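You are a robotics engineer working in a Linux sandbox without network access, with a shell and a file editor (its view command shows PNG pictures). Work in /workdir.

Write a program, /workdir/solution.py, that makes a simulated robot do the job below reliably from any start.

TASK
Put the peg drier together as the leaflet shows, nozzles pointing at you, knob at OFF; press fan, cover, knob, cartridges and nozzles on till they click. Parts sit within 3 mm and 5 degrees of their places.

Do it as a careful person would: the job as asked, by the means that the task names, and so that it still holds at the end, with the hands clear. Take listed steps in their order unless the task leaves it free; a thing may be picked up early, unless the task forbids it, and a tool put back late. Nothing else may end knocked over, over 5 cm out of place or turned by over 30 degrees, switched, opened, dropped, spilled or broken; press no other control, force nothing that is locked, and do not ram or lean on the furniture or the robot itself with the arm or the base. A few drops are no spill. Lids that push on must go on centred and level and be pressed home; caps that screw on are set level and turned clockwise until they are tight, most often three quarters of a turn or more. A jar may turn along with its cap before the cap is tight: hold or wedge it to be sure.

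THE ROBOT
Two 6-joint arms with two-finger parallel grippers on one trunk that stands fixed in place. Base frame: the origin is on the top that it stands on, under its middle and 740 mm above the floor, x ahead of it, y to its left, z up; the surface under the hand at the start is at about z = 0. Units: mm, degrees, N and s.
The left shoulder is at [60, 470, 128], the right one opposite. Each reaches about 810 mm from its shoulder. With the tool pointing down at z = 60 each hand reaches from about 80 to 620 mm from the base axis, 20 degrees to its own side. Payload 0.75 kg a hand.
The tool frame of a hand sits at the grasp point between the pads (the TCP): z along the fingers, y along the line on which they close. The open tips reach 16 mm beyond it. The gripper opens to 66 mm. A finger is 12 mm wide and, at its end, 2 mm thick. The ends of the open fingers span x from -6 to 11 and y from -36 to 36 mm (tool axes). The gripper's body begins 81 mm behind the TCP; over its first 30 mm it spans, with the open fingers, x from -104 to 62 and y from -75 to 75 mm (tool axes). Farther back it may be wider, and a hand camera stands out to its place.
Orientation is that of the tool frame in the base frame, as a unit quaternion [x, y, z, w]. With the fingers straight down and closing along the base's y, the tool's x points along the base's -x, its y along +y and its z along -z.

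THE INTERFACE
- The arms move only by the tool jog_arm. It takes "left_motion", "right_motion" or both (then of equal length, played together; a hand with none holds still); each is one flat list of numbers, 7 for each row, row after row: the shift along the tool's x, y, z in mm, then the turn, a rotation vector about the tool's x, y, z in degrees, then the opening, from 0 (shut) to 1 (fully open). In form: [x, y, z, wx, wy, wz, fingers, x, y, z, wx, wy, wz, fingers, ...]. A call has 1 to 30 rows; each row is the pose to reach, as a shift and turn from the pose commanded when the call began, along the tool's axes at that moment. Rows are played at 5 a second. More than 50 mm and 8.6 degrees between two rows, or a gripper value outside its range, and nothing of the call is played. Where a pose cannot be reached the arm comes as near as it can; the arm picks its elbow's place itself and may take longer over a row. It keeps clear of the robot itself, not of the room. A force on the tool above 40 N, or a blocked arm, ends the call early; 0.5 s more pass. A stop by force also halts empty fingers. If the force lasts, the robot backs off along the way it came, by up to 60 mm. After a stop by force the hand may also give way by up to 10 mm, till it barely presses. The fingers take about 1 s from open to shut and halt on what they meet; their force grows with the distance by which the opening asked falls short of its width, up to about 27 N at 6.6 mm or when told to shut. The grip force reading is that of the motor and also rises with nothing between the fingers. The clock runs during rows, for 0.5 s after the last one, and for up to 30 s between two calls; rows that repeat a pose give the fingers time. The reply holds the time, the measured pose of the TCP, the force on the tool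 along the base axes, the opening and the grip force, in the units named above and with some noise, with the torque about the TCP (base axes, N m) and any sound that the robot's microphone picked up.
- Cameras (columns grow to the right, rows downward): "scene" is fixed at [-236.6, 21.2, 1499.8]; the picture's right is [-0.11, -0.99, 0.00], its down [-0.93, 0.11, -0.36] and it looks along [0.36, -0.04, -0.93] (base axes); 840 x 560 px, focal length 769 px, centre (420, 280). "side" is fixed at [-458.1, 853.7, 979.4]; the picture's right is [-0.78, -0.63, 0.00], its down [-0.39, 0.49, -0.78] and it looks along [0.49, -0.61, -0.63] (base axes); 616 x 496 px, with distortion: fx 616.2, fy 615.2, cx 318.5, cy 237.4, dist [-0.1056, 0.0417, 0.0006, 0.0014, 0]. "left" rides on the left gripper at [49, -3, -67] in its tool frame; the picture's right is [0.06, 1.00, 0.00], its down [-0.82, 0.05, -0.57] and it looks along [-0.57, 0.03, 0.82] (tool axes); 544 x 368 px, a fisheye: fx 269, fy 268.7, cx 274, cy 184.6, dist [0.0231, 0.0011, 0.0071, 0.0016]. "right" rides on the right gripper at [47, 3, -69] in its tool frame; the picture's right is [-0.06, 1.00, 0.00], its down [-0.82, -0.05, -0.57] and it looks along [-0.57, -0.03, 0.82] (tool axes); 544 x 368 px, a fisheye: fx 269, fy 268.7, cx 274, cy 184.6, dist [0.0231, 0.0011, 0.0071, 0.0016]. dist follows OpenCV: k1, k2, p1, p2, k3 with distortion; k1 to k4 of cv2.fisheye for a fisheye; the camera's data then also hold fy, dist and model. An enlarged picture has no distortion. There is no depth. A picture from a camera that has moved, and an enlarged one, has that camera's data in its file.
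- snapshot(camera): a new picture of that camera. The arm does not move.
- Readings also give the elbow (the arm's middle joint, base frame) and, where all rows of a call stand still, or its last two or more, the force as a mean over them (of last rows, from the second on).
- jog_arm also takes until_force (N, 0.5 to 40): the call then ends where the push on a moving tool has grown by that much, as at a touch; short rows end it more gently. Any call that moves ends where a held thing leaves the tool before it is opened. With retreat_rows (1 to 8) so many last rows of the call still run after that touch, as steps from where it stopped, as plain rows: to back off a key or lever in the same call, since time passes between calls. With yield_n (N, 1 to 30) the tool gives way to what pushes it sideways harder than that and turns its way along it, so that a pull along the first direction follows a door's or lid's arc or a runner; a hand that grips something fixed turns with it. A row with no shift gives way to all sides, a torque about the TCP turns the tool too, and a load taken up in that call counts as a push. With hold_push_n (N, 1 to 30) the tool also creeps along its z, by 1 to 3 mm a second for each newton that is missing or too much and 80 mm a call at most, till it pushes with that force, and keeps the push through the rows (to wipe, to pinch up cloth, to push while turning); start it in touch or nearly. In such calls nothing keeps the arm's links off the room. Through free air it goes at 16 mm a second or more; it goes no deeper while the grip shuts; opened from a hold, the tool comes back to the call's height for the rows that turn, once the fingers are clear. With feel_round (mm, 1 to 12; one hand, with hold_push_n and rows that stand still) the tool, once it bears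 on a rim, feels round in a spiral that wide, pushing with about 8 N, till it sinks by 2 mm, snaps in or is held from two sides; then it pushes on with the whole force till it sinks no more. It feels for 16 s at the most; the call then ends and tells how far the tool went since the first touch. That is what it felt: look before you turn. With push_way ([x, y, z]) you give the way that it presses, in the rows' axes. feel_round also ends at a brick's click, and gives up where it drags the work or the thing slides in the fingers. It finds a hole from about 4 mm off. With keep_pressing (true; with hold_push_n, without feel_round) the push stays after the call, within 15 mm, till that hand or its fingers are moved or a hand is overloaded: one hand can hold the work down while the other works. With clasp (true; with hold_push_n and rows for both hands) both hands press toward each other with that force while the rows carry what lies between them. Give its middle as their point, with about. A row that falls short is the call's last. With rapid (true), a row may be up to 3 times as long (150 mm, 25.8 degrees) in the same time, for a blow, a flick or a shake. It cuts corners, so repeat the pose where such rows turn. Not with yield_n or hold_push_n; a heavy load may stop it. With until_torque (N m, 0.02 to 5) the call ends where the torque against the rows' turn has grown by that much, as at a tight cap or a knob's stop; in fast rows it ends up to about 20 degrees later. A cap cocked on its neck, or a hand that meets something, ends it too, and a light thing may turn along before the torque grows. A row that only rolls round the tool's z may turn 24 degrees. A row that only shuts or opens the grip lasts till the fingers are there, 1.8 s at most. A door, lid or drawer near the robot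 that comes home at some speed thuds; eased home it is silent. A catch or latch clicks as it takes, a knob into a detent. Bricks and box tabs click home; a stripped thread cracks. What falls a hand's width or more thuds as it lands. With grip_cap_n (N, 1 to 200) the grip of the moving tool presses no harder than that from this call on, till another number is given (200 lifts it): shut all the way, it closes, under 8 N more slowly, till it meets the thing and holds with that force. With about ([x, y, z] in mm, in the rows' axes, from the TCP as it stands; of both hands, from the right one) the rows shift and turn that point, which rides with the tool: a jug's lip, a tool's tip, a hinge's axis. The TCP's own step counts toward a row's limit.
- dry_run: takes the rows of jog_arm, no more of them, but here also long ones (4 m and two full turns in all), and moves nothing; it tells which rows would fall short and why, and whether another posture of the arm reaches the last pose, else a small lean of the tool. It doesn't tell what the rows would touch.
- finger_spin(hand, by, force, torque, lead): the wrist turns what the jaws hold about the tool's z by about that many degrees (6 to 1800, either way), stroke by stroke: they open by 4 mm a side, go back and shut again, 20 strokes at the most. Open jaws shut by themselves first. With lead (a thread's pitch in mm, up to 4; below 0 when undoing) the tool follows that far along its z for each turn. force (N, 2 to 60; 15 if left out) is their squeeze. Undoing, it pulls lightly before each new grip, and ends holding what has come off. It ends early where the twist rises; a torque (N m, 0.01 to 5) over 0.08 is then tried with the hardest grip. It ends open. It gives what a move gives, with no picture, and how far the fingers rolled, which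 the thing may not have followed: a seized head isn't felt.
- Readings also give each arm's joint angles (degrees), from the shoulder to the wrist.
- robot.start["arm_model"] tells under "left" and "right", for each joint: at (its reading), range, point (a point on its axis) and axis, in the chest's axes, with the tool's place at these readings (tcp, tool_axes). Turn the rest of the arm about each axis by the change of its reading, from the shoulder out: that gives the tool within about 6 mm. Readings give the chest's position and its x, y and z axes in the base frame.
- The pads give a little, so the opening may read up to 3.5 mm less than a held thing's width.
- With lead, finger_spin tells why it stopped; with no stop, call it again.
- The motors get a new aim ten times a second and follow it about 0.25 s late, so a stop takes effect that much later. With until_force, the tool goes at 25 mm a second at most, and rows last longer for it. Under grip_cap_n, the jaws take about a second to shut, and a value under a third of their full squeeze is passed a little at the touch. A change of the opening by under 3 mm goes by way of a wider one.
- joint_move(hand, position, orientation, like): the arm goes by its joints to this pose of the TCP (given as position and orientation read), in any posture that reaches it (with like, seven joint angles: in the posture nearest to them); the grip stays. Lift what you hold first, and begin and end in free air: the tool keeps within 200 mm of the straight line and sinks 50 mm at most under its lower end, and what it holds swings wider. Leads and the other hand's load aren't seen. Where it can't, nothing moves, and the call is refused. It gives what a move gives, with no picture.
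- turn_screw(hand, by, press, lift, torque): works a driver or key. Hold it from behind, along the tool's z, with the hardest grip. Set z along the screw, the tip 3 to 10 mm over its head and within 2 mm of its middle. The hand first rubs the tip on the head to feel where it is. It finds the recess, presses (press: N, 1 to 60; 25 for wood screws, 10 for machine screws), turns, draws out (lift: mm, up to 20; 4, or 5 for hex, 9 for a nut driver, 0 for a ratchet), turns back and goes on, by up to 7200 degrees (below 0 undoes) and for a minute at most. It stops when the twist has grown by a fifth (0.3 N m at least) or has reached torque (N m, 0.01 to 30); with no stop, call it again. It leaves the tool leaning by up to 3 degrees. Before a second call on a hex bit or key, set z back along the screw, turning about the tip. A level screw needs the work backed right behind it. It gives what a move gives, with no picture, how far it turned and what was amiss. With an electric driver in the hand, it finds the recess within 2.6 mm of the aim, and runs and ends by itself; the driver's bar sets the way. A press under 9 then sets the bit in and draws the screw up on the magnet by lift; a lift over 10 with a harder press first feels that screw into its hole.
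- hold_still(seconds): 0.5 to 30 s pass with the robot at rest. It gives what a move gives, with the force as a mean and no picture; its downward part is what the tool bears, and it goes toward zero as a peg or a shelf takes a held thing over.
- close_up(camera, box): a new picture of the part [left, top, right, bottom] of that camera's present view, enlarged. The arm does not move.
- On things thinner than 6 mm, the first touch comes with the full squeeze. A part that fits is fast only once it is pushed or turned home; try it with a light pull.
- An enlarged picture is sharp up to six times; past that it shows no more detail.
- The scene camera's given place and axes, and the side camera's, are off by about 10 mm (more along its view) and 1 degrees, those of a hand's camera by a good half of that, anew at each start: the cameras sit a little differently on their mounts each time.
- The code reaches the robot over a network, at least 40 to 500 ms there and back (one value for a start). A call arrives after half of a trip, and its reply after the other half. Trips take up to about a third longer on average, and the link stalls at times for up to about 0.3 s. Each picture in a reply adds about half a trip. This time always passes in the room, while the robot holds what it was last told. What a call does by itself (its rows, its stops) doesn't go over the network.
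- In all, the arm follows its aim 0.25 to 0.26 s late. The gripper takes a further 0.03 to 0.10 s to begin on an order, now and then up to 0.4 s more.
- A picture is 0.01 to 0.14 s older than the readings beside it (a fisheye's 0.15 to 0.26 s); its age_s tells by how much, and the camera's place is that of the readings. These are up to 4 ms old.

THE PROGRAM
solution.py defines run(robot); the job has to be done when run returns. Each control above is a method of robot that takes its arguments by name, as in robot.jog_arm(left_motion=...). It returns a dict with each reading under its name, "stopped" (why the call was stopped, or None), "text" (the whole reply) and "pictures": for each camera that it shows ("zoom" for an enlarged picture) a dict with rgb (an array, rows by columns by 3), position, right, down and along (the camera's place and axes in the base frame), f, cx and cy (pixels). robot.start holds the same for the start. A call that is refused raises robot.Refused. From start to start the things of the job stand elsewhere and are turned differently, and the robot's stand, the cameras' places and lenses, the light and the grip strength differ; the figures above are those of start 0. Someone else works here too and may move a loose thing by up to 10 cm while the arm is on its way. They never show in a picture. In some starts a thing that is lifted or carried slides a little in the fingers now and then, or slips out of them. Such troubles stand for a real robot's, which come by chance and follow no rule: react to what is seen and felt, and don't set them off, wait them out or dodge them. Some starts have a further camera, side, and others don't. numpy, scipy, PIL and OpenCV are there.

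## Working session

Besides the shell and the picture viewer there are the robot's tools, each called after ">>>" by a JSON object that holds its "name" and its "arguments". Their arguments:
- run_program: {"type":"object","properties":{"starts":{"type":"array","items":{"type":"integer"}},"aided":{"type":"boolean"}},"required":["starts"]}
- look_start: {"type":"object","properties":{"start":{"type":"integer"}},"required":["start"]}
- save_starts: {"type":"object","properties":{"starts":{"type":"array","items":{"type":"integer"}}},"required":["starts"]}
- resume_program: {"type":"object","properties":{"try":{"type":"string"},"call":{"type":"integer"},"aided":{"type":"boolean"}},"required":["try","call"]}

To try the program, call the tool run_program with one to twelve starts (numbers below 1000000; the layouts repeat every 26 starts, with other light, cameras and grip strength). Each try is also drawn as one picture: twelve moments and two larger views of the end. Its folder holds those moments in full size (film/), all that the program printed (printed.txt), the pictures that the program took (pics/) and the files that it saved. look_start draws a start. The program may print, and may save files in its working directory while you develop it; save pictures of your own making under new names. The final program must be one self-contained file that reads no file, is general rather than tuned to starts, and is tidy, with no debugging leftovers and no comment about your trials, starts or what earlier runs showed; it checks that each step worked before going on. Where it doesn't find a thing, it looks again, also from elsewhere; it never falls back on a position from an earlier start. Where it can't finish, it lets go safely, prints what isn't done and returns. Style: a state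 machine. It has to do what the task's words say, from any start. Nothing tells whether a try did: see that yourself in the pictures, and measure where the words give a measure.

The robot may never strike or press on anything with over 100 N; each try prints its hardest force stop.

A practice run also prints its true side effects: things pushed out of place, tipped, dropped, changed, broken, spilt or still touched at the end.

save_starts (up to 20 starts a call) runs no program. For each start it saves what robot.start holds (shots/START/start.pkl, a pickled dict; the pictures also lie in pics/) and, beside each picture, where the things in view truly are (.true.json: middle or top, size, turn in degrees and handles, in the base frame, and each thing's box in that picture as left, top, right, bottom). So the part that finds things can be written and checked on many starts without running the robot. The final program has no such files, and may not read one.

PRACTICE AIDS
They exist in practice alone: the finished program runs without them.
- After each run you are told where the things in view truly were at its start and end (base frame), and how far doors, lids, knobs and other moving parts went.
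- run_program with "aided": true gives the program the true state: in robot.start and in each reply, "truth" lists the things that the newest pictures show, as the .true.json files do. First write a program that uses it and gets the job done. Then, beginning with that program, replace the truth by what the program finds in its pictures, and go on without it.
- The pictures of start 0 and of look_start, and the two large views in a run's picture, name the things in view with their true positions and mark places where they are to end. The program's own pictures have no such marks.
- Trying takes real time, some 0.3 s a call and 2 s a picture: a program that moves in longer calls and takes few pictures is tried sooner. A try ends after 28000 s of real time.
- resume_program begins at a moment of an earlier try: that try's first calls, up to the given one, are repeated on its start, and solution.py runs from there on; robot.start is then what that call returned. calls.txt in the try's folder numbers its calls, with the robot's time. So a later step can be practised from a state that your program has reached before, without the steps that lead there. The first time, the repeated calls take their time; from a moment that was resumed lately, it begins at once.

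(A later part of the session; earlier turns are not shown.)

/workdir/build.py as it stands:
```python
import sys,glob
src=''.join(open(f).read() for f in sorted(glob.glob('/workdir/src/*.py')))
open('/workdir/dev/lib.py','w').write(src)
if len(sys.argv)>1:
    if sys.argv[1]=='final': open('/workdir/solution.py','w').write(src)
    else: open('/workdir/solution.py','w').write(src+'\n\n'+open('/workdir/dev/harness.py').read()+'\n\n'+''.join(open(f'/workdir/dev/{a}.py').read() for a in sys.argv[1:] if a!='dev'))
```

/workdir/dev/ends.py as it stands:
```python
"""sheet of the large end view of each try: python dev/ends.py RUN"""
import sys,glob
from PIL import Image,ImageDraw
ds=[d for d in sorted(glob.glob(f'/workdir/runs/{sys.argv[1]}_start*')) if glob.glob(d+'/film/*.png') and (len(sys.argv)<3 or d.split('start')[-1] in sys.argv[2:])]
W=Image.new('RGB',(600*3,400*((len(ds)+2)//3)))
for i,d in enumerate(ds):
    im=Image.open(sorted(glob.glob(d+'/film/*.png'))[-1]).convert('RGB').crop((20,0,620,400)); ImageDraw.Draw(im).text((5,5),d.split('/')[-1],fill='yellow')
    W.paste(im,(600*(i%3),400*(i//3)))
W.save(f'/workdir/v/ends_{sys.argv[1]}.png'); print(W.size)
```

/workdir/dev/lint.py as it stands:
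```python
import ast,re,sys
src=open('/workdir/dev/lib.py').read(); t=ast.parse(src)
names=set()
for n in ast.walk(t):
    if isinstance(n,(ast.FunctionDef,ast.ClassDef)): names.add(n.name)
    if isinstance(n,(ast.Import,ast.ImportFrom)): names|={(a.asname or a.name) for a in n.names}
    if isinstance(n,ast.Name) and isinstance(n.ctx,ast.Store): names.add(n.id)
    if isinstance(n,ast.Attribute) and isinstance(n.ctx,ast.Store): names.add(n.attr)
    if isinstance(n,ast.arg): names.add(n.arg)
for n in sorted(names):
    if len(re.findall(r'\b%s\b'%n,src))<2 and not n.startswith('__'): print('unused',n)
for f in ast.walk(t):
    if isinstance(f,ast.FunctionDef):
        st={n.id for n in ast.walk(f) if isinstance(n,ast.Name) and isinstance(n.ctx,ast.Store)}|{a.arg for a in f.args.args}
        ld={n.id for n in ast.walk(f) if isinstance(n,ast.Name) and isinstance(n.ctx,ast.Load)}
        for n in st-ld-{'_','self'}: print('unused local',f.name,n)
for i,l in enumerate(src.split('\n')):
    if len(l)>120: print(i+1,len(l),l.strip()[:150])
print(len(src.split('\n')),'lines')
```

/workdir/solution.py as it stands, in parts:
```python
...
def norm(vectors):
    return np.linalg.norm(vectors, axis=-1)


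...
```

```bash
cd /workdir && python build.py final && python dev/lint.py; diff /tmp/final_036.py solution.py; cp solution.py /tmp/final_039.py; md5sum solution.py; awk '/^PLAN/{f=1} f' runs/038_start388/log.txt | grep -v "ease\|press(" | cut -c1-170 | head -130
```

```text
unused approach
unused calibrate
unused check
unused correct
unused examine
unused give_up
unused inspect
unused line_up
unused look_in
unused pick
unused plan
unused survey
unused turn_base
2316 lines
1500c1500,1501
<         places = {arm: self.seat_costs(arm, seat, self.world.obstacles(without)) for arm in self.arms}
---
>         solids = self.world.obstacles([*without, *(things if len(things) == 1 else ())])
>         places = {arm: self.seat_costs(arm, seat, solids) for arm in self.arms}
c2f8793c2ee6008a7a93a4ef4700e293  solution.py
PLAN #74 t=1051
  == left tray [316. 198.  70.] tilt 0 lean 12 head 90.0 cost 4.9 seat [-120.    0.    0.] cpu 0.3
APPROACH #74 t=1051
    fit 0078_sight_tray a=0.82 [-4.11  1.59 -1.2  -0.03 -0.16  0.22]
    fit 0078_sight_tray a=0.81 [ 2.34  0.42  4.93 -0.03  0.25  0.39]
PICK #78 t=1075
    opening 58.0
LINE_UP #85 t=1084
    peek [26.88 70.02  0.  ] shown 0.38 q3 121
    fit 0088_fit_held_tray a=0.77 [ 2.63 -0.69 -3.84 -0.24  0.63  1.74]
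    fit 0092_fit_held_tray a=0.77 [ 0.03 -0.05 -0.04 -0.11 -0.1  -0.05]
    fit 0094_measure_base_base a=0.99 [ 3.69  0.07  1.87 -0.61 -0.22  0.25]
ENTER #95 t=1094
      touch(7) #98-106 [14.79 13.3  12.   10.19  8.81  7.3   6.25  6.22  6.1 ] off [-0.03 -0.01] [0.45 0.53] F [-2.  2. 15.]
    fit 0109_fit_held_tray a=0.81 [ 1.3  -1.14 -2.23 -0.04  0.35 -0.23]
      touch(7) #114-117 [9.97 9.94 9.85 9.63] off [-0.1  -0.98] [ 1.08 -1.01] F [ 1. -3. 14.]
    fit 0120_fit_held_tray a=0.81 [ 0.08 -0.06 -0.39 -0.07  0.2  -0.16]
      touch(7) #125-128 [9.94 9.62 9.53 9.56] off [0.63 0.23] [ 1.16 -0.08] F [-1.  0. 16.]
    fit 0131_fit_held_tray a=0.85 [ 0.22 -0.02 -0.12 -0.09  0.3  -0.07]
      touch(7) #134-139 [11.46 10.32  9.55  9.55  9.59  9.27] off [-0.89 -0.22] [-0.09 -0.44] F [-1. -1. 16.]
LINE_UP #140 t=1138
    peek [26.88 70.02 -0.  ] shown 0.32 q3 120
    fit 0143_fit_held_tray a=0.83 [ 0.91 -0.02 -0.27 -0.08  0.4  -0.04]
    fit 0145_measure_base_base a=0.99 [-0.11 -0.04  1.95 -0.59 -0.32 -0.03]
ENTER #146 t=1145
    fit 0149_fit_held_tray a=0.86 [-0.59  0.04 -0.18 -0.12  0.25  0.01]
      touch(7) #151-157 [13.75 12.45 11.29 10.33  9.9   9.85  9.89] off [-1.13  0.37] [-0.18 -0.04] F [-2.  1. 15.]
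    fit 0160_fit_held_tray a=0.85 [-0.08 -0.12  0.16 -0.1  -0.02 -0.17]
      touch(7) #165-167 [8.83 8.76 8.59] off [-1.38  0.79] [-0.71  0.99] F [-0. -2. 11.]
    fit 0170_fit_held_tray a=0.86 [-0.03 -0.01 -0.11 -0.11 -0.67 -0.07]
      touch(7) #175-178 [9.75 9.41 9.43 9.47] off [-1.46 -0.4 ] [-0.3  -0.65] F [ 0. -1. 13.]
    fit 0181_fit_held_tray a=0.87 [ 0.1   0.03 -0.09 -0.15  0.3  -0.02]
      touch(7) #183-194 [14.55 12.94 10.9  10.03  9.51  9.36  9.44  8.65  8.59  6.32  6.26  5.96] off [-1.66 -0.47] [ 1.29 -2.49] F [-0. -1. 17.]
    fit 0197_fit_held_tray a=0.90 [-0.43  0.73 -0.8  -0.05  0.08 -0.65]
      touch(7) #200-206 [12.51 10.72  9.32  7.26  6.07  5.71  5.61] off [-2.   -0.11] [-0.96 -0.29] F [-0.  0. 11.]
LINE_UP #207 t=1203
    peek [26.88 70.02 -0.  ] shown 0.30 q3 120
    fit 0211_fit_held_tray a=0.91 [-0.07  0.03 -0.03 -0.16 -0.09 -0.05]
    fit 0213_measure_base_base a=1.00 [ 0.04 -0.23  1.86 -0.63 -0.28  0.02]
ENTER #214 t=1211
    fit 0217_fit_held_tray a=0.89 [ 0.38 -0.72 -1.4   0.05  1.77 -0.83]
      touch(7) #220-227 [11.93 10.3   9.33  8.49  7.8   7.1   7.17  7.11] off [0.48 1.81] [0.99 1.33] F [ 0. -3. 16.]
    fit 0230_fit_held_tray a=0.92 [ 0.36 -0.03  0.13  0.05  1.96 -0.19]
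      touch(7) #235-239 [10.11  8.97  7.78  7.34  7.35] off [ 0.01 -2.1 ] [ 0.2  -2.43] F [-0. -2. 14.]
    fit 0242_fit_held_tray a=0.90 [ 0.39 -0.45 -0.69 -0.15  0.5   0.65]
      touch(7) #247-250 [10.01  8.17  8.33  8.5 ] off [-0.61 -1.73] [-0.92 -2.08] F [-0. -1. 13.]
    fit 0253_fit_held_tray a=0.90 [ 0.05  0.02 -0.08 -0.22  0.11 -0.03]
      touch(7) #258-260 [8.67 8.3  8.17] off [-2.86 -0.44] [-1.91 -1.41] F [-4.  5.  5.]
    fit 0263_fit_held_tray a=0.91 [-0.01  0.04 -0.03 -0.19  0.64 -0.02]
      touch(7) #266-271 [10.97 10.54  9.47  8.33  8.1   8.1 ] off [-2.43  0.52] [-1.49  0.1 ] F [ 1. -2. 14.]
    fit 0274_fit_held_tray a=0.90 [ 0.04 -0.04  0.08 -0.05  0.36 -0.08]
      touch(7) #278-282 [10.21  8.87  8.07  7.69  7.71] off [-0.41  1.88] [-0.11  1.78] F [ 1. -1. 14.]
LINE_UP #283 t=1279
  SETBACK the tray does not go home #283
RECOVER #283 t=1279
SURVEY #285 t=1281
    missing [] base [311.68  74.68  62.  ] -90.7
SEARCH #299 t=1289
PLAN #299 t=1289
  == left tray [311. 199.  69.] tilt 0 lean 12 head 90.0 cost 2.9 table [410. 405.   0.] cpu 1.4
SET_DOWN #299 t=1289
    fit 0302_fit_held_tray a=0.98 [ 0.82  0.03  0.06  0.01  0.53 -0.1 ]
      touch(0) #304-308 [10.53 10.53 10.43 10.43 10.33] off [0.37 0.23] [0.52 0.31] F [-9.  1. 40.]
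    fit 0313_sight_tray a=1.00 [-4.94  0.53  3.46  0.08 -0.02  0.24]
    fit 0313_sight_tray a=1.00 [-0.88 -1.43  3.47  0.08 -0.03  0.24]
PLAN #313 t=1324
  == left tray [406. 406.  11.] tilt 0 lean 12 head 90.0 cost 2.4 seat [-120.    0.    0.] cpu 0.4
APPROACH #313 t=1324
    fit 0317_sight_tray a=1.00 [ 0.09 -0.01  0.01  0.    0.   -0.06]
    fit 0317_sight_tray a=1.00 [ 0.09 -0.01  0.01  0.    0.   -0.06]
PICK #317 t=1328
    opening 57.0
LINE_UP #325 t=1338
    peek [-11.73  74.08  -0.  ] shown 0.28 q3 105
    fit 0328_fit_held_tray a=0.93 [-0.5  -1.88  1.96  0.12 -1.81  1.37]
    fit 0330_measure_base_base a=0.98 [ 4.29 -4.37  0.35  0.06 -0.22  0.65]
ENTER #331 t=1347
      touch(7) #334-342 [14.42 12.71 10.8   9.3   7.3   6.25  4.63  3.65  1.95] off [-0.04  0.19] [-0.34  0.61] F [ 2. -2.  5.]
PRESS #342 t=1357
CHECK #345 t=1360
    fit 0350_check_tray a=0.89 [ 0.04 -1.34  1.72  1.3  -0.19  0.4 ]
    fit 0350_check_tray a=0.90 [ 0.08 -1.24 -4.96  1.02 -0.25  0.4 ]
INSPECT #350 t=1366
```

>>> {"name": "run_program", "arguments": {"starts": [397,398,399,400,401,402,403,404,405,406]}}

```text
start 397: the program ran to its end; ended at 1530 s after 998 calls; force stops 0; side effects: none; picture: runs/039_start397/film.png
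truly, at the start (base frame, mm): peg drier base middle [312.0, 4.0, 38.0], turned -92.0 degrees; air filter middle [102.0, 103.0, 13.0], turned 106.0 degrees; drip tray middle [318.0, 228.0, 8.0], turned -87.0 degrees; drip tray middle [320.0, 328.0, 8.0], turned -92.0 degrees; riser tube middle [131.0, -184.0, 82.0], turned 34.0 degrees; riser tube middle [580.0, -291.0, 82.0], turned -72.0 degrees; riser tube middle [415.0, -405.0, 90.0], turned 19.0 degrees; riser tube middle [190.0, -280.0, 82.0], turned -75.0 degrees; fan wheel middle [321.0, 519.0, 16.0], turned 45.0 degrees; filter cover middle [153.0, 258.0, 13.0], turned 103.0 degrees; timer knob middle [251.0, -282.0, 10.0], turned -70.0 degrees; scent cartridge middle [187.0, -399.0, 20.0], turned -80.0 degrees; scent cartridge middle [487.0, -337.0, 20.0], turned -78.0 degrees; air nozzle middle [220.0, -208.0, 43.0], turned 82.0 degrees; air nozzle middle [320.0, -282.0, 51.0], turned -105.0 degrees; air nozzle middle [354.0, -376.0, 51.0], turned -2.0 degrees
truly, at the end (base frame, mm): peg drier base middle [312.0, 4.0, 38.0], turned -92.0 degrees; air filter middle [357.0, 2.0, 68.0], turned -106.0 degrees; drip tray middle [317.0, 124.0, 70.0], turned 88.0 degrees; drip tray middle [308.0, -117.0, 70.0], turned -92.0 degrees; riser tube middle [366.0, 122.0, 124.0], turned 33.0 degrees; riser tube middle [267.0, 125.0, 124.0], turned -74.0 degrees; riser tube middle [357.0, -118.0, 124.0], turned 47.0 degrees; riser tube middle [258.0, -114.0, 124.0], turned -167.0 degrees; fan wheel middle [357.0, 2.0, 58.0], turned -167.0 degrees; filter cover middle [357.0, 2.0, 75.0], turned -33.0 degrees; timer knob middle [260.0, 5.0, 73.0], turned -92.0 degrees; scent cartridge middle [305.0, -54.0, 82.0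], turned 88.0 degrees; scent cartridge middle [309.0, 62.0, 82.0], turned -92.0 degrees; air nozzle middle [248.0, -114.0, 230.0], turned -93.0 degrees; air nozzle middle [347.0, -118.0, 230.0], turned -93.0 degrees; air nozzle middle [257.0, 126.0, 230.0], turned -93.0 degrees
APPROACH: the tray is not where it was
The drier is put together.

start 398: the program ran to its end; ended at 1546 s after 1029 calls; force stops 0; side effects: none; picture: runs/039_start398/film.png
truly, at the start (base frame, mm): peg drier base middle [361.0, 0.0, 38.0], turned -88.0 degrees; air filter middle [190.0, 395.0, 13.0], turned 105.0 degrees; drip tray middle [282.0, 234.0, 8.0], turned -100.0 degrees; drip tray middle [387.0, 386.0, 8.0], turned -73.0 degrees; riser tube middle [105.0, 27.0, 82.0], turned 160.0 degrees; riser tube middle [486.0, -272.0, 82.0], turned 161.0 degrees; riser tube middle [342.0, -528.0, 82.0], turned -157.0 degrees; riser tube middle [241.0, -375.0, 82.0], turned 136.0 degrees; fan wheel middle [159.0, -59.0, 16.0], turned -1.0 degrees; filter cover middle [24.0, 102.0, 13.0], turned -98.0 degrees; timer knob middle [208.0, -179.0, 10.0], turned -66.0 degrees; scent cartridge middle [546.0, -511.0, 20.0], turned 45.0 degrees; scent cartridge middle [179.0, -352.0, 20.0], turned 177.0 degrees; air nozzle middle [368.0, -281.0, 51.0], turned 31.0 degrees; air nozzle middle [125.0, -297.0, 43.0], turned -74.0 degrees; air nozzle middle [320.0, -346.0, 51.0], turned -82.0 degrees
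truly, at the end (base frame, mm): peg drier base middle [361.0, 0.0, 38.0], turned -88.0 degrees; air filter middle [406.0, 1.0, 68.0], turned -133.0 degrees; drip tray middle [365.0, -119.0, 70.0], turned 92.0 degrees; drip tray middle [356.0, 120.0, 70.0], turned 92.0 degrees; riser tube middle [407.0, 122.0, 124.0], turned -139.0 degrees; riser tube middle [414.0, -118.0, 124.0], turned 177.0 degrees; riser tube middle [307.0, 119.0, 124.0], turned -19.0 degrees; riser tube middle [315.0, -121.0, 124.0], turned 92.0 degrees; filter cover middle [406.0, 2.0, 75.0], turned -51.0 degrees; timer knob middle [309.0, -1.0, 73.0], turned -88.0 degrees; scent cartridge middle [357.0, -58.0, 83.0], turned 92.0 degrees; scent cartridge middle [353.0, 58.0, 83.0], turned -88.0 degrees; air nozzle middle [304.0, -121.0, 230.0], turned -88.0 degrees; air nozzle middle [405.0, -118.0, 230.0], turned -89.0 degrees; air nozzle middle [297.0, 118.0, 230.0], turned -89.0 degrees; air nozzle middle [397.0, 121.0, 230.0], turned -89.0 degrees
The drier is put together.

start 399: the program ran to its end; ended at 1560 s after 1107 calls; force stops 0; side effects: none; picture: runs/039_start399/film.png
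truly, at the start (base frame, mm): peg drier base middle [296.0, -106.0, 38.0], turned -174.0 degrees; air filter middle [123.0, 323.0, 13.0], turned 116.0 degrees; drip tray middle [285.0, 131.0, 8.0], turned 156.0 degrees; drip tray middle [267.0, 390.0, 8.0], turned 2.0 degrees; riser tube middle [555.0, -285.0, 82.0], turned -92.0 degrees; riser tube middle [239.0, -463.0, 82.0], turned -102.0 degrees; riser tube middle [529.0, -424.0, 82.0], turned -174.0 degrees; riser tube middle [262.0, -258.0, 82.0], turned -16.0 degrees; fan wheel middle [445.0, 69.0, 16.0], turned 176.0 degrees; filter cover middle [155.0, 62.0, 13.0], turned -137.0 degrees; timer knob middle [175.0, -257.0, 10.0], turned 123.0 degrees; scent cartridge middle [85.0, -303.0, 20.0], turned 139.0 degrees; scent cartridge middle [601.0, -379.0, 20.0], turned 76.0 degrees; air nozzle middle [336.0, -280.0, 51.0], turned -81.0 degrees; air nozzle middle [334.0, -335.0, 51.0], turned -108.0 degrees; air nozzle middle [331.0, -399.0, 51.0], turned -85.0 degrees
truly, at the end (base frame, mm): peg drier base middle [309.0, -12.0, 38.0], turned -97.0 degrees; air filter middle [355.0, -17.0, 68.0], turned -10.0 degrees; drip tray middle [324.0, 107.0, 70.0], turned 83.0 degrees; drip tray middle [296.0, -132.0, 70.0], turned -96.0 degrees; riser tube middle [273.0, 113.0, 124.0], turned -80.0 degrees; riser tube middle [246.0, -126.0, 124.0], turned -123.0 degrees; riser tube middle [373.0, 101.0, 124.0], turned -57.0 degrees; riser tube middle [345.0, -137.0, 124.0], turned 7.0 degrees; fan wheel middle [354.0, -17.0, 58.0], turned 20.0 degrees; filter cover middle [354.0, -17.0, 75.0], turned -174.0 degrees; timer knob middle [258.0, -6.0, 73.0], turned -98.0 degrees; scent cartridge middle [311.0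, 46.0, 82.0], turned -97.0 degrees; scent cartridge middle [298.0, -69.0, 82.0], turned 83.0 degrees; air nozzle middle [335.0, -136.0, 230.0], turned -97.0 degrees; air nozzle middle [236.0, -125.0, 230.0], turned -98.0 degrees; air nozzle middle [363.0, 102.0, 230.0], turned -97.0 degrees
TURN_BASE: stopped in row 3 (left hand): the held thing left the tool; the commanded pose is now the measured one
The drier is put together.

start 400: the program ran to its end; ended at 2045 s after 1232 calls; force stops 0; side effects: none; picture: runs/039_start400/film.png
truly, at the start (base frame, mm): peg drier base middle [272.0, -45.0, 38.0], turned 179.0 degrees; air filter middle [252.0, 301.0, 13.0], turned -64.0 degrees; drip tray middle [564.0, 395.0, 8.0], turned -94.0 degrees; drip tray middle [379.0, 259.0, 8.0], turned 174.0 degrees; riser tube middle [214.0, -204.0, 82.0], turned 99.0 degrees; riser tube middle [543.0, -361.0, 82.0], turned -116.0 degrees; riser tube middle [664.0, -388.0, 82.0], turned -143.0 degrees; riser tube middle [280.0, -478.0, 82.0], turned 134.0 degrees; fan wheel middle [208.0, 382.0, 16.0], turned -86.0 degrees; filter cover middle [274.0, 168.0, 13.0], turned 125.0 degrees; timer knob middle [211.0, -350.0, 10.0], turned 0.0 degrees; scent cartridge middle [495.0, -69.0, 20.0], turned -114.0 degrees; scent cartridge middle [489.0, -532.0, 20.0], turned 81.0 degrees; air nozzle middle [303.0, -231.0, 43.0], turned 39.0 degrees; air nozzle middle [360.0, -325.0, 51.0], turned -103.0 degrees; air nozzle middle [276.0, -447.0, 15.0], turned -72.0 degrees
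truly, at the end (base frame, mm): peg drier base middle [291.0, 20.0, 38.0], turned -88.0 degrees; air filter middle [336.0, 22.0, 68.0], turned 42.0 degrees; drip tray middle [294.0, -99.0, 70.0], turned 92.0 degrees; drip tray middle [288.0, 140.0, 70.0], turned 92.0 degrees; riser tube middle [345.0, -98.0, 124.0], turned 101.0 degrees; riser tube middle [337.0, 142.0, 124.0], turned -22.0 degrees; riser tube middle [237.0, 139.0, 124.0], turned -46.0 degrees; riser tube middle [245.0, -101.0, 124.0], turned -105.0 degrees; fan wheel middle [336.0, 22.0, 58.0], turned 21.0 degrees; filter cover middle [336.0, 22.0, 75.0], turned -113.0 degrees; timer knob middle [239.0, 19.0, 73.0], turned -88.0 degrees; scent cartridge middle [284.0, 78.0, 82.0], turned -88.0 degrees; scent cartridge middle [288.0, -38.0, 82.0], turned 92.0 degrees; air nozzle middle [335.0, -98.0, 230.0], turned -89.0 degrees; air nozzle middle [235.0, -101.0, 230.0], turned -87.0 degrees; air nozzle middle [327.0, 142.0, 230.0], turned -87.0 degrees
PICK: the fingers did not shut on the tray
PLAN: no nozzle can be brought to its place
The drier is put together.

start 401: the program ran to its end; ended at 1358 s after 1038 calls; force stops 0; side effects: none; picture: runs/039_start401/film.png
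truly, at the start (base frame, mm): peg drier base middle [423.0, -64.0, 38.0], turned -90.0 degrees; air filter middle [215.0, 170.0, 13.0], turned -81.0 degrees; drip tray middle [77.0, 168.0, 8.0], turned -160.0 degrees; drip tray middle [411.0, 272.0, 8.0], turned 134.0 degrees; riser tube middle [604.0, -323.0, 82.0], turned 43.0 degrees; riser tube middle [238.0, -546.0, 18.0], turned 48.0 degrees; riser tube middle [566.0, -404.0, 82.0], turned -105.0 degrees; riser tube middle [589.0, -499.0, 82.0], turned 4.0 degrees; fan wheel middle [291.0, 410.0, 16.0], turned 83.0 degrees; filter cover middle [173.0, 14.0, 13.0], turned 146.0 degrees; timer knob middle [107.0, -265.0, 10.0], turned 41.0 degrees; scent cartridge middle [216.0, -348.0, 20.0], turned -57.0 degrees; scent cartridge middle [483.0, -523.0, 20.0], turned 126.0 degrees; air nozzle middle [370.0, -277.0, 51.0], turned -78.0 degrees; air nozzle middle [370.0, -332.0, 51.0], turned -105.0 degrees; air nozzle middle [370.0, -396.0, 51.0], turned -82.0 degrees
truly, at the end (base frame, mm): peg drier base middle [423.0, -64.0, 38.0], turned -90.0 degrees; air filter middle [468.0, -64.0, 68.0], turned -173.0 degrees; drip tray middle [422.0, -184.0, 70.0], turned 90.0 degrees; drip tray middle [423.0, 57.0, 70.0], turned -90.0 degrees; riser tube middle [472.0, -184.0, 124.0], turned 58.0 degrees; riser tube middle [372.0, -184.0, 124.0], turned -101.0 degrees; riser tube middle [473.0, 56.0, 124.0], turned -14.0 degrees; riser tube middle [373.0, 57.0, 124.0], turned 110.0 degrees; fan wheel middle [468.0, -64.0, 58.0], turned 144.0 degrees; filter cover middle [468.0, -64.0, 75.0], turned 115.0 degrees; timer knob middle [371.0, -63.0, 73.0], turned -91.0 degrees; scent cartridge middle [418.0,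 -6.0, 82.0], turned 89.0 degrees; scent cartridge middle [417.0, -122.0, 82.0], turned -90.0 degrees; air nozzle middle [362.0, -184.0, 230.0], turned -91.0 degrees; air nozzle middle [363.0, 56.0, 230.0], turned -90.0 degrees; air nozzle middle [462.0, -183.0, 230.0], turned -91.0 degrees
PICK: the fingers did not shut on the cover
SET_DOWN: no clear way for the right arm
The drier is put together.

start 402: the program ran to its end; ended at 1555 s after 1073 calls; force stops 0; side effects: none; picture: runs/039_start402/film.png
truly, at the start (base frame, mm): peg drier base middle [391.0, -33.0, 38.0], turned -92.0 degrees; air filter middle [267.0, 258.0, 13.0], turned -86.0 degrees; drip tray middle [443.0, 185.0, 8.0], turned -93.0 degrees; drip tray middle [469.0, 332.0, 8.0], turned -80.0 degrees; riser tube middle [121.0, -44.0, 82.0], turned 101.0 degrees; riser tube middle [290.0, -583.0, 82.0], turned -27.0 degrees; riser tube middle [100.0, -315.0, 82.0], turned 151.0 degrees; riser tube middle [207.0, -324.0, 82.0], turned 7.0 degrees; fan wheel middle [213.0, 75.0, 16.0], turned 77.0 degrees; filter cover middle [363.0, 431.0, 13.0], turned -95.0 degrees; timer knob middle [211.0, -215.0, 10.0], turned -129.0 degrees; scent cartridge middle [538.0, -277.0, 20.0], turned -70.0 degrees; scent cartridge middle [306.0, -388.0, 20.0], turned -104.0 degrees; air nozzle middle [277.0, -306.0, 43.0], turned 40.0 degrees; air nozzle middle [369.0, -317.0, 51.0], turned -101.0 degrees; air nozzle middle [373.0, -381.0, 51.0], turned -78.0 degrees
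truly, at the end (base frame, mm): peg drier base middle [391.0, -33.0, 38.0], turned -92.0 degrees; air filter middle [436.0, -34.0, 68.0], turned 166.0 degrees; drip tray middle [387.0, -153.0, 70.0], turned 88.0 degrees; drip tray middle [395.0, 88.0, 70.0], turned 88.0 degrees; riser tube middle [445.0, 85.0, 124.0], turned 175.0 degrees; riser tube middle [345.0, 89.0, 124.0], turned 121.0 degrees; riser tube middle [337.0, -151.0, 124.0], turned -2.0 degrees; riser tube middle [437.0, -155.0, 124.0], turned -56.0 degrees; fan wheel middle [436.0, -34.0, 58.0], turned 44.0 degrees; filter cover middle [436.0, -34.0, 75.0], turned 98.0 degrees; timer knob middle [339.0, -31.0, 73.0], turned -90.0 degrees; scent cartridge middle [388.0, 26.0, 83.0], turned -92.0 degrees; scent cartridge middle [384.0, -91.0, 82.0], turned -92.0 degrees; air nozzle middle [435.0, 86.0, 230.0], turned -91.0 degrees; air nozzle middle [428.0, -154.0, 230.0], turned -93.0 degrees; air nozzle middle [335.0, 89.0, 230.0], turned -92.0 degrees
The drier is put together.

start 403: the program ran to its end; ended at 1690 s after 1152 calls; force stops 0; side effects: none; picture: runs/039_start403/film.png
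truly, at the start (base frame, mm): peg drier base middle [345.0, 34.0, 38.0], turned -88.0 degrees; air filter middle [225.0, 516.0, 13.0], turned -72.0 degrees; drip tray middle [363.0, 270.0, 8.0], turned -88.0 degrees; drip tray middle [462.0, 412.0, 8.0], turned -88.0 degrees; riser tube middle [231.0, -322.0, 82.0], turned 44.0 degrees; riser tube middle [422.0, -248.0, 90.0], turned -90.0 degrees; riser tube middle [328.0, -526.0, 82.0], turned 128.0 degrees; riser tube middle [508.0, -364.0, 82.0], turned 34.0 degrees; fan wheel middle [169.0, 18.0, 16.0], turned -171.0 degrees; filter cover middle [155.0, 173.0, 13.0], turned -8.0 degrees; timer knob middle [37.0, -127.0, 10.0], turned 142.0 degrees; scent cartridge middle [253.0, -226.0, 20.0], turned 52.0 degrees; scent cartridge middle [88.0, -324.0, 20.0], turned 88.0 degrees; air nozzle middle [327.0, -191.0, 51.0], turned -78.0 degrees; air nozzle middle [318.0, -253.0, 51.0], turned 76.0 degrees; air nozzle middle [328.0, -310.0, 51.0], turned -82.0 degrees
truly, at the end (base frame, mm): peg drier base middle [345.0, 34.0, 38.0], turned -88.0 degrees; air filter middle [389.0, 37.0, 68.0], turned 92.0 degrees; drip tray middle [341.0, 155.0, 70.0], turned 92.0 degrees; drip tray middle [350.0, -85.0, 70.0], turned 92.0 degrees; riser tube middle [390.0, 156.0, 124.0], turned 91.0 degrees; riser tube middle [400.0, -84.0, 124.0], turned -41.0 degrees; riser tube middle [291.0, 152.0, 124.0], turned -94.0 degrees; riser tube middle [300.0, -88.0, 124.0], turned 82.0 degrees; fan wheel middle [390.0, 36.0, 58.0], turned -20.0 degrees; filter cover middle [390.0, 36.0, 75.0], turned -141.0 degrees; timer knob middle [293.0, 32.0, 73.0], turned -90.0 degrees; scent cartridge middle [342.0, -24.0, 82.0],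 turned 93.0 degrees; scent cartridge middle [338.0, 92.0, 82.0], turned -87.0 degrees; air nozzle middle [290.0, -88.0, 230.0], turned -87.0 degrees; air nozzle middle [381.0, 155.0, 231.0], turned -88.0 degrees; air nozzle middle [281.0, 152.0, 230.0], turned -87.0 degrees
The drier is put together.

start 404: the program ran to its end; ended at 1401 s after 997 calls; force stops 0; side effects: none; picture: runs/039_start404/film.png
truly, at the start (base frame, mm): peg drier base middle [196.0, -26.0, 38.0], turned -99.0 degrees; air filter middle [229.0, 244.0, 13.0], turned -6.0 degrees; drip tray middle [394.0, 122.0, 8.0], turned -27.0 degrees; drip tray middle [574.0, 320.0, 8.0], turned 84.0 degrees; riser tube middle [570.0, -359.0, 82.0], turned 0.0 degrees; riser tube middle [49.0, -336.0, 82.0], turned 108.0 degrees; riser tube middle [567.0, -452.0, 82.0], turned -172.0 degrees; riser tube middle [442.0, -170.0, 82.0], turned -14.0 degrees; fan wheel middle [108.0, 350.0, 16.0], turned -178.0 degrees; filter cover middle [361.0, 388.0, 13.0], turned -129.0 degrees; timer knob middle [148.0, -234.0, 10.0], turned -178.0 degrees; scent cartridge middle [454.0, -79.0, 20.0], turned -114.0 degrees; scent cartridge middle [240.0, -499.0, 20.0], turned -178.0 degrees; air nozzle middle [259.0, -274.0, 43.0], turned 22.0 degrees; air nozzle middle [370.0, -332.0, 51.0], turned -105.0 degrees; air nozzle middle [370.0, -396.0, 51.0], turned -82.0 degrees
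truly, at the end (base frame, mm): peg drier base middle [196.0, -26.0, 38.0], turned -99.0 degrees; air filter middle [241.0, -34.0, 68.0], turned 109.0 degrees; drip tray middle [214.0, 93.0, 70.0], turned -99.0 degrees; drip tray middle [177.0, -144.0, 70.0], turned -99.0 degrees; riser tube middle [164.0, 100.0, 124.0], turned 100.0 degrees; riser tube middle [227.0, -152.0, 124.0], turned -50.0 degrees; riser tube middle [263.0, 85.0, 124.0], turned -150.0 degrees; riser tube middle [129.0, -137.0, 124.0], turned 23.0 degrees; fan wheel middle [240.0, -33.0, 58.0], turned -45.0 degrees; filter cover middle [240.0, -33.0, 75.0], turned -65.0 degrees; timer knob middle [145.0, -18.0, 73.0], turned -99.0 degrees; scent cartridge middle [182.0, -83.0, 83.0], turned 82.0 degrees; scent cartridge middle [200.0, 32.0, 82.0], turned 81.0 degrees; air nozzle middle [119.0, -136.0, 230.0], turned -98.0 degrees; air nozzle middle [253.0, 86.0, 230.0], turned -98.0 degrees; air nozzle middle [217.0, -151.0, 230.0], turned -99.0 degrees
APPROACH: the fan is not where it was
PICK: stopped in row 6 (left hand): the held thing left the tool; the commanded pose is now the measured one
LINE_UP: stopped in row 1 (left hand): the held thing left the tool; the commanded pose is now the measured one
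The drier is put together.

start 405: the program ran to its end; ended at 1453 s after 896 calls; force stops 0; side effects: none; picture: runs/039_start405/film.png
truly, at the start (base frame, mm): peg drier base middle [401.0, -48.0, 38.0], turned -85.0 degrees; air filter middle [421.0, 372.0, 13.0], turned -93.0 degrees; drip tray middle [71.0, 304.0, 8.0], turned -85.0 degrees; drip tray middle [372.0, 233.0, 8.0], turned -167.0 degrees; riser tube middle [542.0, -352.0, 82.0], turned -128.0 degrees; riser tube middle [196.0, -300.0, 82.0], turned 73.0 degrees; riser tube middle [554.0, -498.0, 82.0], turned 135.0 degrees; riser tube middle [371.0, -568.0, 82.0], turned 151.0 degrees; fan wheel middle [177.0, 125.0, 16.0], turned -117.0 degrees; filter cover middle [213.0, 20.0, 13.0], turned 21.0 degrees; timer knob middle [116.0, -130.0, 10.0], turned -76.0 degrees; scent cartridge middle [292.0, -270.0, 20.0], turned 102.0 degrees; scent cartridge middle [201.0, -372.0, 20.0], turned -108.0 degrees; air nozzle middle [178.0, -133.0, 43.0], turned 164.0 degrees; air nozzle middle [370.0, -332.0, 51.0], turned -105.0 degrees; air nozzle middle [310.0, -415.0, 43.0], turned 65.0 degrees
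truly, at the end (base frame, mm): peg drier base middle [401.0, -48.0, 38.0], turned -85.0 degrees; air filter middle [446.0, -43.0, 68.0], turned 129.0 degrees; drip tray middle [392.0, 72.0, 70.0], turned 95.0 degrees; drip tray middle [412.0, -167.0, 70.0], turned 95.0 degrees; riser tube middle [441.0, 76.0, 124.0], turned -49.0 degrees; riser tube middle [361.0, -172.0, 124.0], turned 18.0 degrees; riser tube middle [461.0, -163.0, 124.0], turned 169.0 degrees; riser tube middle [341.0, 67.0, 124.0], turned -77.0 degrees; fan wheel middle [446.0, -44.0, 58.0], turned 143.0 degrees; filter cover middle [446.0, -44.0, 75.0], turned -5.0 degrees; timer knob middle [349.0, -52.0, 73.0], turned -86.0 degrees; scent cartridge middle [401.0, -106.0, 82.0], turned -86.0 degrees; scent cartridge middle [391.0, 10.0, 82.0], turned 94.0 degrees; air nozzle middle [431.0, 75.0, 230.0], turned -85.0 degrees; air nozzle middle [331.0, 67.0, 230.0], turned -87.0 degrees; air nozzle middle [451.0, -163.0, 230.0], turned -86.0 degrees
The drier is put together.

start 406: the program ran to its end; ended at 1569 s after 973 calls; force stops 0; side effects: none; picture: runs/039_start406/film.png
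truly, at the start (base frame, mm): peg drier base middle [395.0, -8.0, 38.0], turned -88.0 degrees; air filter middle [159.0, 313.0, 13.0], turned 142.0 degrees; drip tray middle [506.0, 231.0, 8.0], turned 90.0 degrees; drip tray middle [353.0, 404.0, 8.0], turned -156.0 degrees; riser tube middle [235.0, -548.0, 82.0], turned 37.0 degrees; riser tube middle [219.0, -158.0, 82.0], turned -179.0 degrees; riser tube middle [651.0, -351.0, 82.0], turned -151.0 degrees; riser tube middle [231.0, -286.0, 82.0], turned -21.0 degrees; fan wheel middle [226.0, -64.0, 16.0], turned -18.0 degrees; filter cover middle [286.0, 222.0, 13.0], turned -49.0 degrees; timer knob middle [302.0, -261.0, 10.0], turned -41.0 degrees; scent cartridge middle [401.0, -572.0, 20.0], turned -117.0 degrees; scent cartridge middle [303.0, -510.0, 20.0], turned 61.0 degrees; air nozzle middle [370.0, -277.0, 51.0], turned -78.0 degrees; air nozzle middle [370.0, -332.0, 51.0], turned -105.0 degrees; air nozzle middle [370.0, -396.0, 51.0], turned -82.0 degrees
truly, at the end (base frame, mm): peg drier base middle [395.0, -8.0, 38.0], turned -88.0 degrees; air filter middle [440.0, -6.0, 68.0], turned -70.0 degrees; drip tray middle [390.0, 112.0, 70.0], turned 92.0 degrees; drip tray middle [399.0, -128.0, 70.0], turned 92.0 degrees; riser tube middle [350.0, -130.0, 124.0], turned -122.0 degrees; riser tube middle [450.0, -126.0, 124.0], turned 124.0 degrees; riser tube middle [340.0, 110.0, 124.0], turned -132.0 degrees; riser tube middle [439.0, 114.0, 124.0], turned 27.0 degrees; fan wheel middle [440.0, -6.0, 58.0], turned 46.0 degrees; filter cover middle [440.0, -6.0, 75.0], turned 74.0 degrees; timer knob middle [343.0, -10.0, 73.0], turned -88.0 degrees; scent cartridge middle [392.0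, -66.0, 82.0], turned -88.0 degrees; scent cartridge middle [388.0, 50.0, 82.0], turned 92.0 degrees; air nozzle middle [340.0, -130.0, 230.0], turned -87.0 degrees; air nozzle middle [330.0, 109.0, 230.0], turned -87.0 degrees; air nozzle middle [440.0, -126.0, 230.0], turned -87.0 degrees
The drier is put together.
```

```bash
cd /workdir && md5sum solution.py /tmp/final_039.py runs/039_start397/solution.py && timeout 60 python dev/ends.py 039 | tail -2; cat > /tmp/meas.py <<'EOF'
import numpy as np
# true end states as reported by run_program: base (x,y,yaw); parts (x,y,z,yaw)
D={
397:((312,4,-92),dict(filter=[(357,2,68,0)],tray=[(317,124,70,88),(308,-117,70,-92)],tube=[(366,122,124,0),(267,125,124,0),(357,-118,124,0),(258,-114,124,0)],fan=[(357,2,58,0)],cover=[(357,2,75,0)],knob=[(260,5,73,-92)],cart=[(305,-54,82,88),(309,62,82,-92)],noz=[(248,-114,230,-93),(347,-118,230,-93),(257,126,230,-93)])),
398:((361,0,-88),dict(filter=[(406,1,68,0)],tray=[(365,-119,70,92),(356,120,70,92)],tube=[(407,122,124,0),(414,-118,124,0),(307,119,124,0),(315,-121,124,0)],cover=[(406,2,75,0)],knob=[(309,-1,73,-88)],cart=[(357,-58,83,92),(353,58,83,-88)],noz=[(304,-121,230,-88),(405,-118,230,-89),(297,118,230,-89),(397,121,230,-89)])),
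399:((309,-12,-97),dict(filter=[(355,-17,68,0)],tray=[(324,107,70,83),(296,-132,70,-96)],tube=[(273,113,124,0),(246,-126,124,0),(373,101,124,0),(345,-137,124,0)],fan=[(354,-17,58,0)],cover=[(354,-17,75,0)],knob=[(258,-6,73,-98)],cart=[(311,46,82,-97),(298,-69,82,83)],noz=[(335,-136,230,-97),(236,-125,230,-98),(363,102,230,-97)])),
400:((291,20,-88),dict(filter=[(336,22,68,0)],tray=[(294,-99,70,92),(288,140,70,92)],tube=[(345,-98,124,0),(337,142,124,0),(237,139,124,0),(245,-101,124,0)],fan=[(336,22,58,0)],cover=[(336,22,75,0)],knob=[(239,19,73,-88)],cart=[(284,78,82,-88),(288,-38,82,92)],noz=[(335,-98,230,-89),(235,-101,230,-87),(327,142,230,-87)])),
401:((423,-64,-90),dict(filter=[(468,-64,68,0)],tray=[(422,-184,70,90),(423,57,70,-90)],tube=[(472,-184,124,0),(372,-184,124,0),(473,56,124,0),(373,57,124,0)],fan=[(468,-64,58,0)],cover=[(468,-64,75,0)],knob=[(371,-63,73,-91)],cart=[(418,-6,82,89),(417,-122,82,-90)],noz=[(362,-184,230,-91),(363,56,230,-90),(462,-183,230,-91)])),
402:((391,-33,-92),dict(filter=[(436,-34,68,0)],tray=[(387,-153,70,88),(395,88,70,88)],tube=[(445,85,124,0),(345,89,124,0),(337,-151,124,0),(437,-155,124,0)],fan=[(436,-34,58,0)],cover=[(436,-34,75,0)],knob=[(339,-31,73,-90)],cart=[(388,26,83,-92),(384,-91,82,-92)],noz=[(435,86,230,-91),(428,-154,230,-93),(335,89,230,-92)])),
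403:((345,34,-88),dict(filter=[(389,37,68,0)],tray=[(341,155,70,92),(350,-85,70,92)],tube=[(390,156,124,0),(400,-84,124,0),(291,152,124,0),(300,-88,124,0)],fan=[(390,36,58,0)],cover=[(390,36,75,0)],knob=[(293,32,73,-90)],cart=[(342,-24,82,93),(338,92,82,-87)],noz=[(290,-88,230,-87),(381,155,231,-88),(281,152,230,-87)])),
404:((196,-26,-99),dict(filter=[(241,-34,68,0)],tray=[(214,93,70,-99),(177,-144,70,-99)],tube=[(164,100,124,0),(227,-152,124,0),(263,85,124,0),(129,-137,124,0)],fan=[(240,-33,58,0)],cover=[(240,-33,75,0)],knob=[(145,-18,73,-99)],cart=[(182,-83,83,82),(200,32,82,81)],noz=[(119,-136,230,-98),(253,86,230,-98),(217,-151,230,-99)])),
405:((401,-48,-85),dict(filter=[(446,-43,68,0)],tray=[(392,72,70,95),(412,-167,70,95)],tube=[(441,76,124,0),(361,-172,124,0),(461,-163,124,0),(341,67,124,0)],fan=[(446,-44,58,0)],cover=[(446,-44,75,0)],knob=[(349,-52,73,-86)],cart=[(401,-106,82,-86),(391,10,82,94)],noz=[(431,75,230,-85),(331,67,230,-87),(451,-163,230,-86)])),
406:((395,-8,-88),dict(filter=[(440,-6,68,0)],tray=[(390,112,70,92),(399,-128,70,92)],tube=[(350,-130,124,0),(450,-126,124,0),(340,110,124,0),(439,114,124,0)],fan=[(440,-6,58,0)],cover=[(440,-6,75,0)],knob=[(343,-10,73,-88)],cart=[(392,-66,82,-88),(388,50,82,92)],noz=[(340,-130,230,-87),(330,109,230,-87),(440,-126,230,-87)]))}
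S=[(x,y) for x in(-120,120) for y in(-50,50)]
H=dict(filter=[(0,45,68)],fan=[(0,45,58)],cover=[(0,45,74.5)],knob=[(0,-52,72.5)],cart=[(-58.1,-4.5,82),(58.1,-4.5,82)],tray=[(-120,0,70),(120,0,70)],tube=[(x,y,123.5) for x,y in S],noz=[(x,y-10,230) for x,y in S])
for n,((bx,by,a),parts) in D.items():
    c,s=np.cos(np.radians(a)),np.sin(np.radians(a)); far=turn=0
    for k,items in parts.items():
        for x,y,z,yaw in items:
            p=np.array([c*(x-bx)+s*(y-by),-s*(x-bx)+c*(y-by),z]); far=max(far,min(np.linalg.norm(p-h) for h in H[k]))
            per=dict(knob=360,noz=360,cart=180,tray=180).get(k)
            if per: turn=max(turn,abs((yaw-a+per/2)%per-per/2))
    print(n,f'worst {far:.1f} mm, {turn:.0f} deg; front off the x axis by {abs(a+90)} deg; parts listed {sum(map(len,parts.values()))}/16')
EOF
python /tmp/meas.py
```

```text
c2f8793c2ee6008a7a93a4ef4700e293  solution.py
c2f8793c2ee6008a7a93a4ef4700e293  /tmp/final_039.py
c2f8793c2ee6008a7a93a4ef4700e293  runs/039_start397/solution.py
(1800, 1600)
397 worst 1.1 mm, 1 deg; front off the x axis by 2 deg; parts listed 15/16
398 worst 1.8 mm, 1 deg; front off the x axis by 2 deg; parts listed 15/16
399 worst 1.9 mm, 1 deg; front off the x axis by 7 deg; parts listed 15/16
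400 worst 1.5 mm, 1 deg; front off the x axis by 2 deg; parts listed 15/16
401 worst 1.5 mm, 1 deg; front off the x axis by 0 deg; parts listed 15/16
402 worst 1.4 mm, 2 deg; front off the x axis by 2 deg; parts listed 15/16
403 worst 1.7 mm, 2 deg; front off the x axis by 2 deg; parts listed 15/16
404 worst 1.5 mm, 1 deg; front off the x axis by 9 deg; parts listed 15/16
405 worst 1.5 mm, 2 deg; front off the x axis by 5 deg; parts listed 15/16
406 worst 1.9 mm, 1 deg; front off the x axis by 2 deg; parts listed 15/16
```

View /workdir/v/ends_039.png

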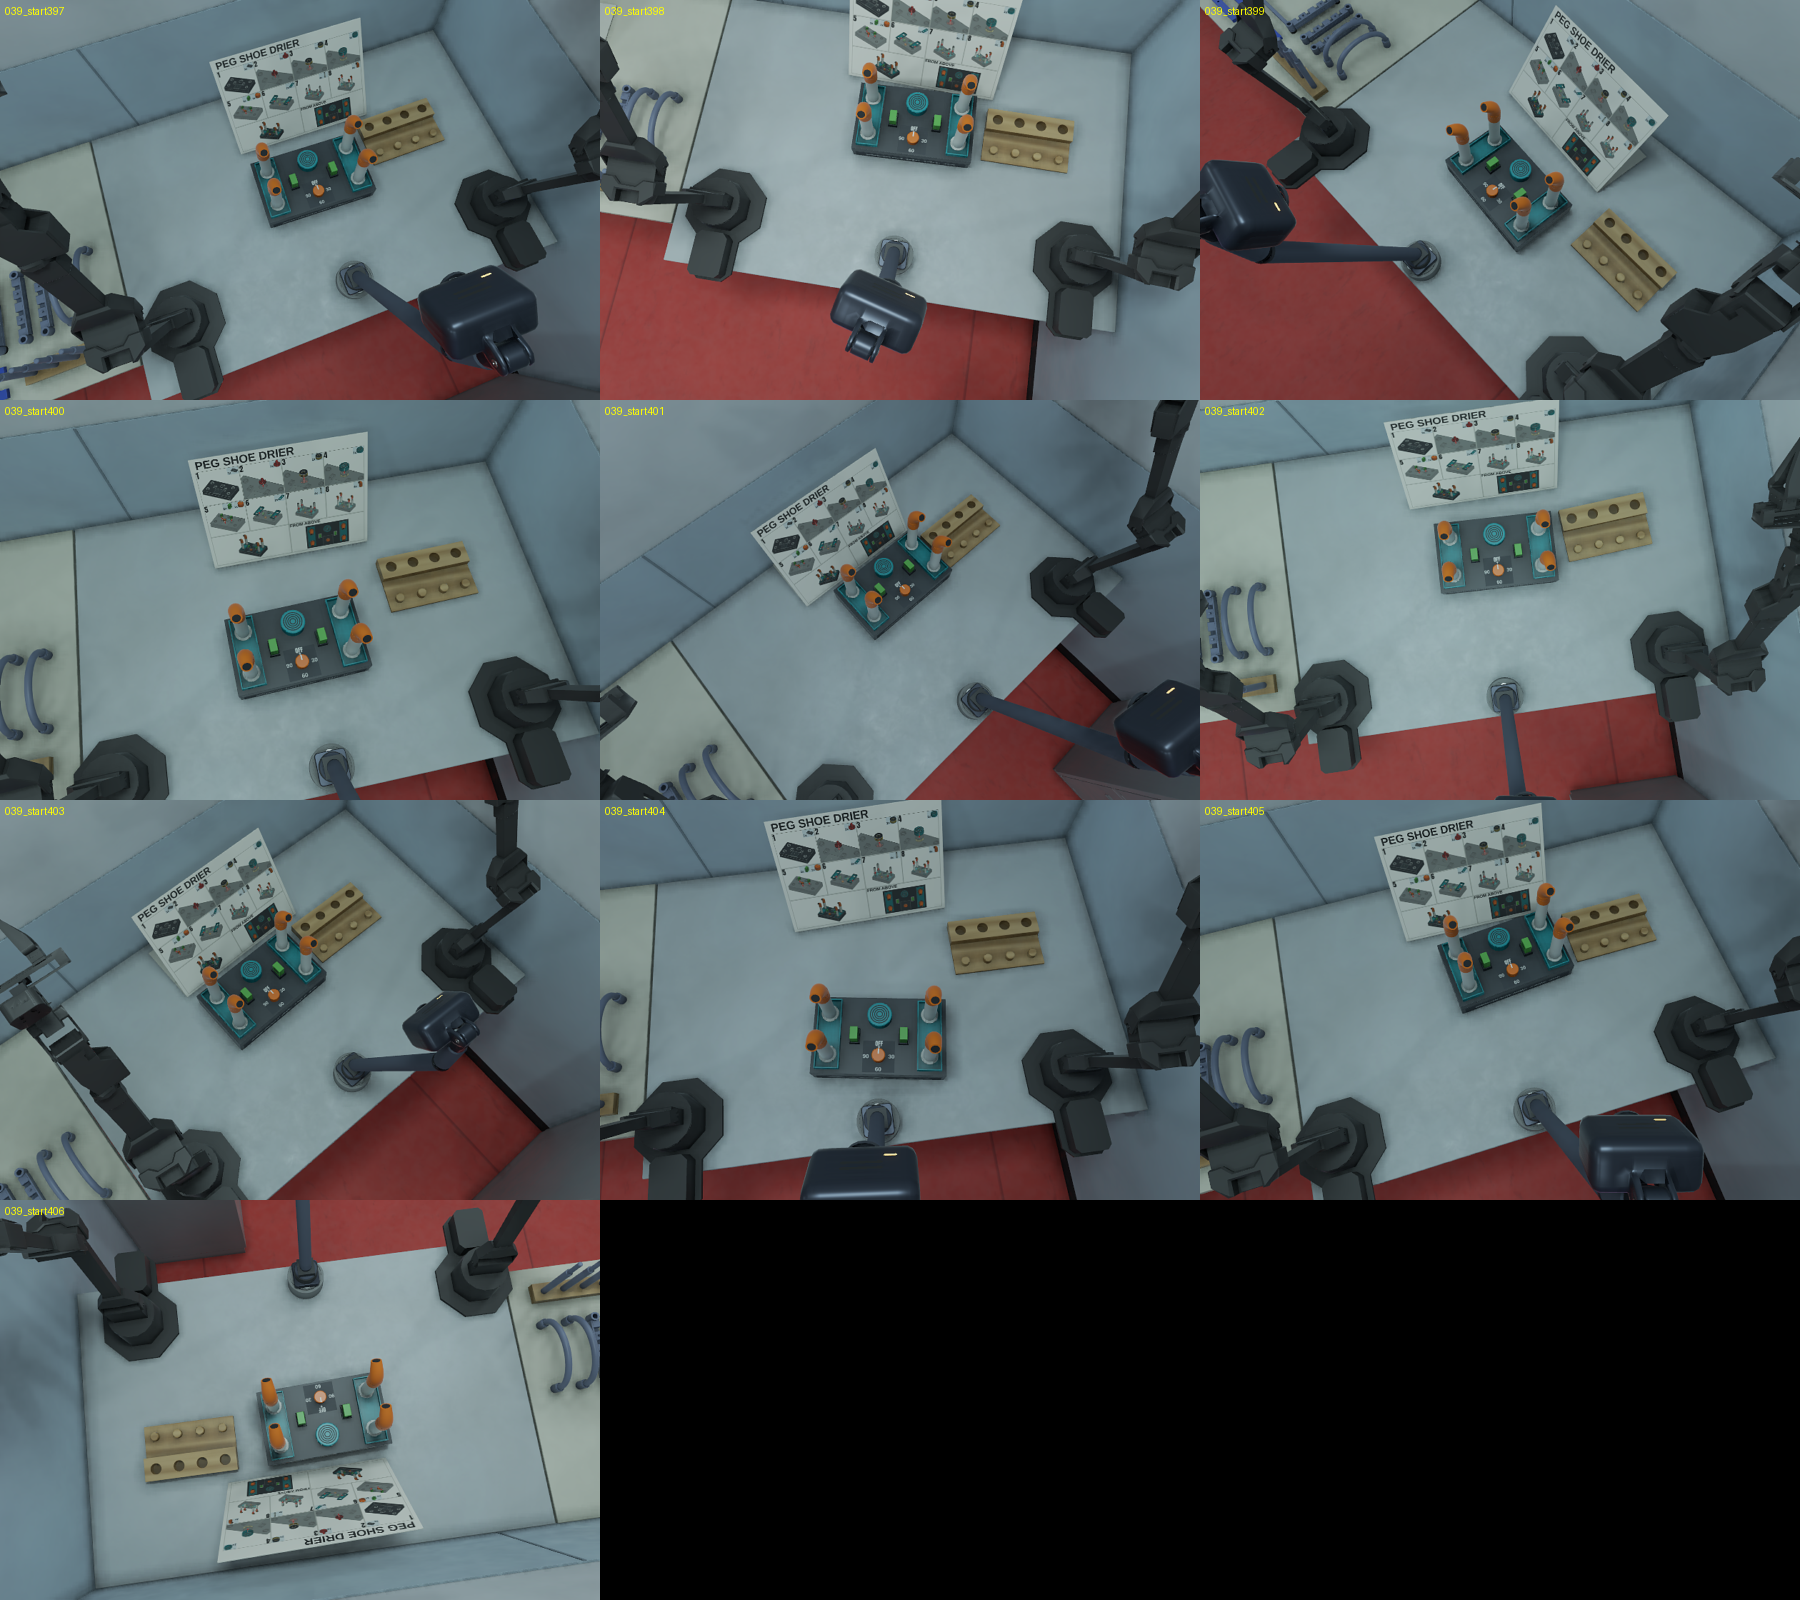

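```bash
cd /workdir && grep -n "open(\|pickle\|truth\|imwrite\|#.*start [0-9]" solution.py; grep -n "^import\|^from" solution.py; python -m py_compile solution.py && echo compiles; cat runs/039_start404/printed.txt
```

```text
7:import re
8:from contextlib import suppress
9:from dataclasses import dataclass, replace
10:from enum import Enum, auto
11:from itertools import product
12:from operator import attrgetter, itemgetter
14:import cv2
15:import numpy as np
16:from scipy.optimize import least_squares, linear_sum_assignment
17:from scipy.sparse.csgraph import dijkstra
18:from scipy.spatial import ConvexHull
19:from scipy.spatial.transform import Rotation
compiles
APPROACH: the fan is not where it was
PICK: stopped in row 6 (left hand): the held thing left the tool; the commanded pose is now the measured one
LINE_UP: stopped in row 1 (left hand): the held thing left the tool; the commanded pose is now the measured one
The drier is put together.
```

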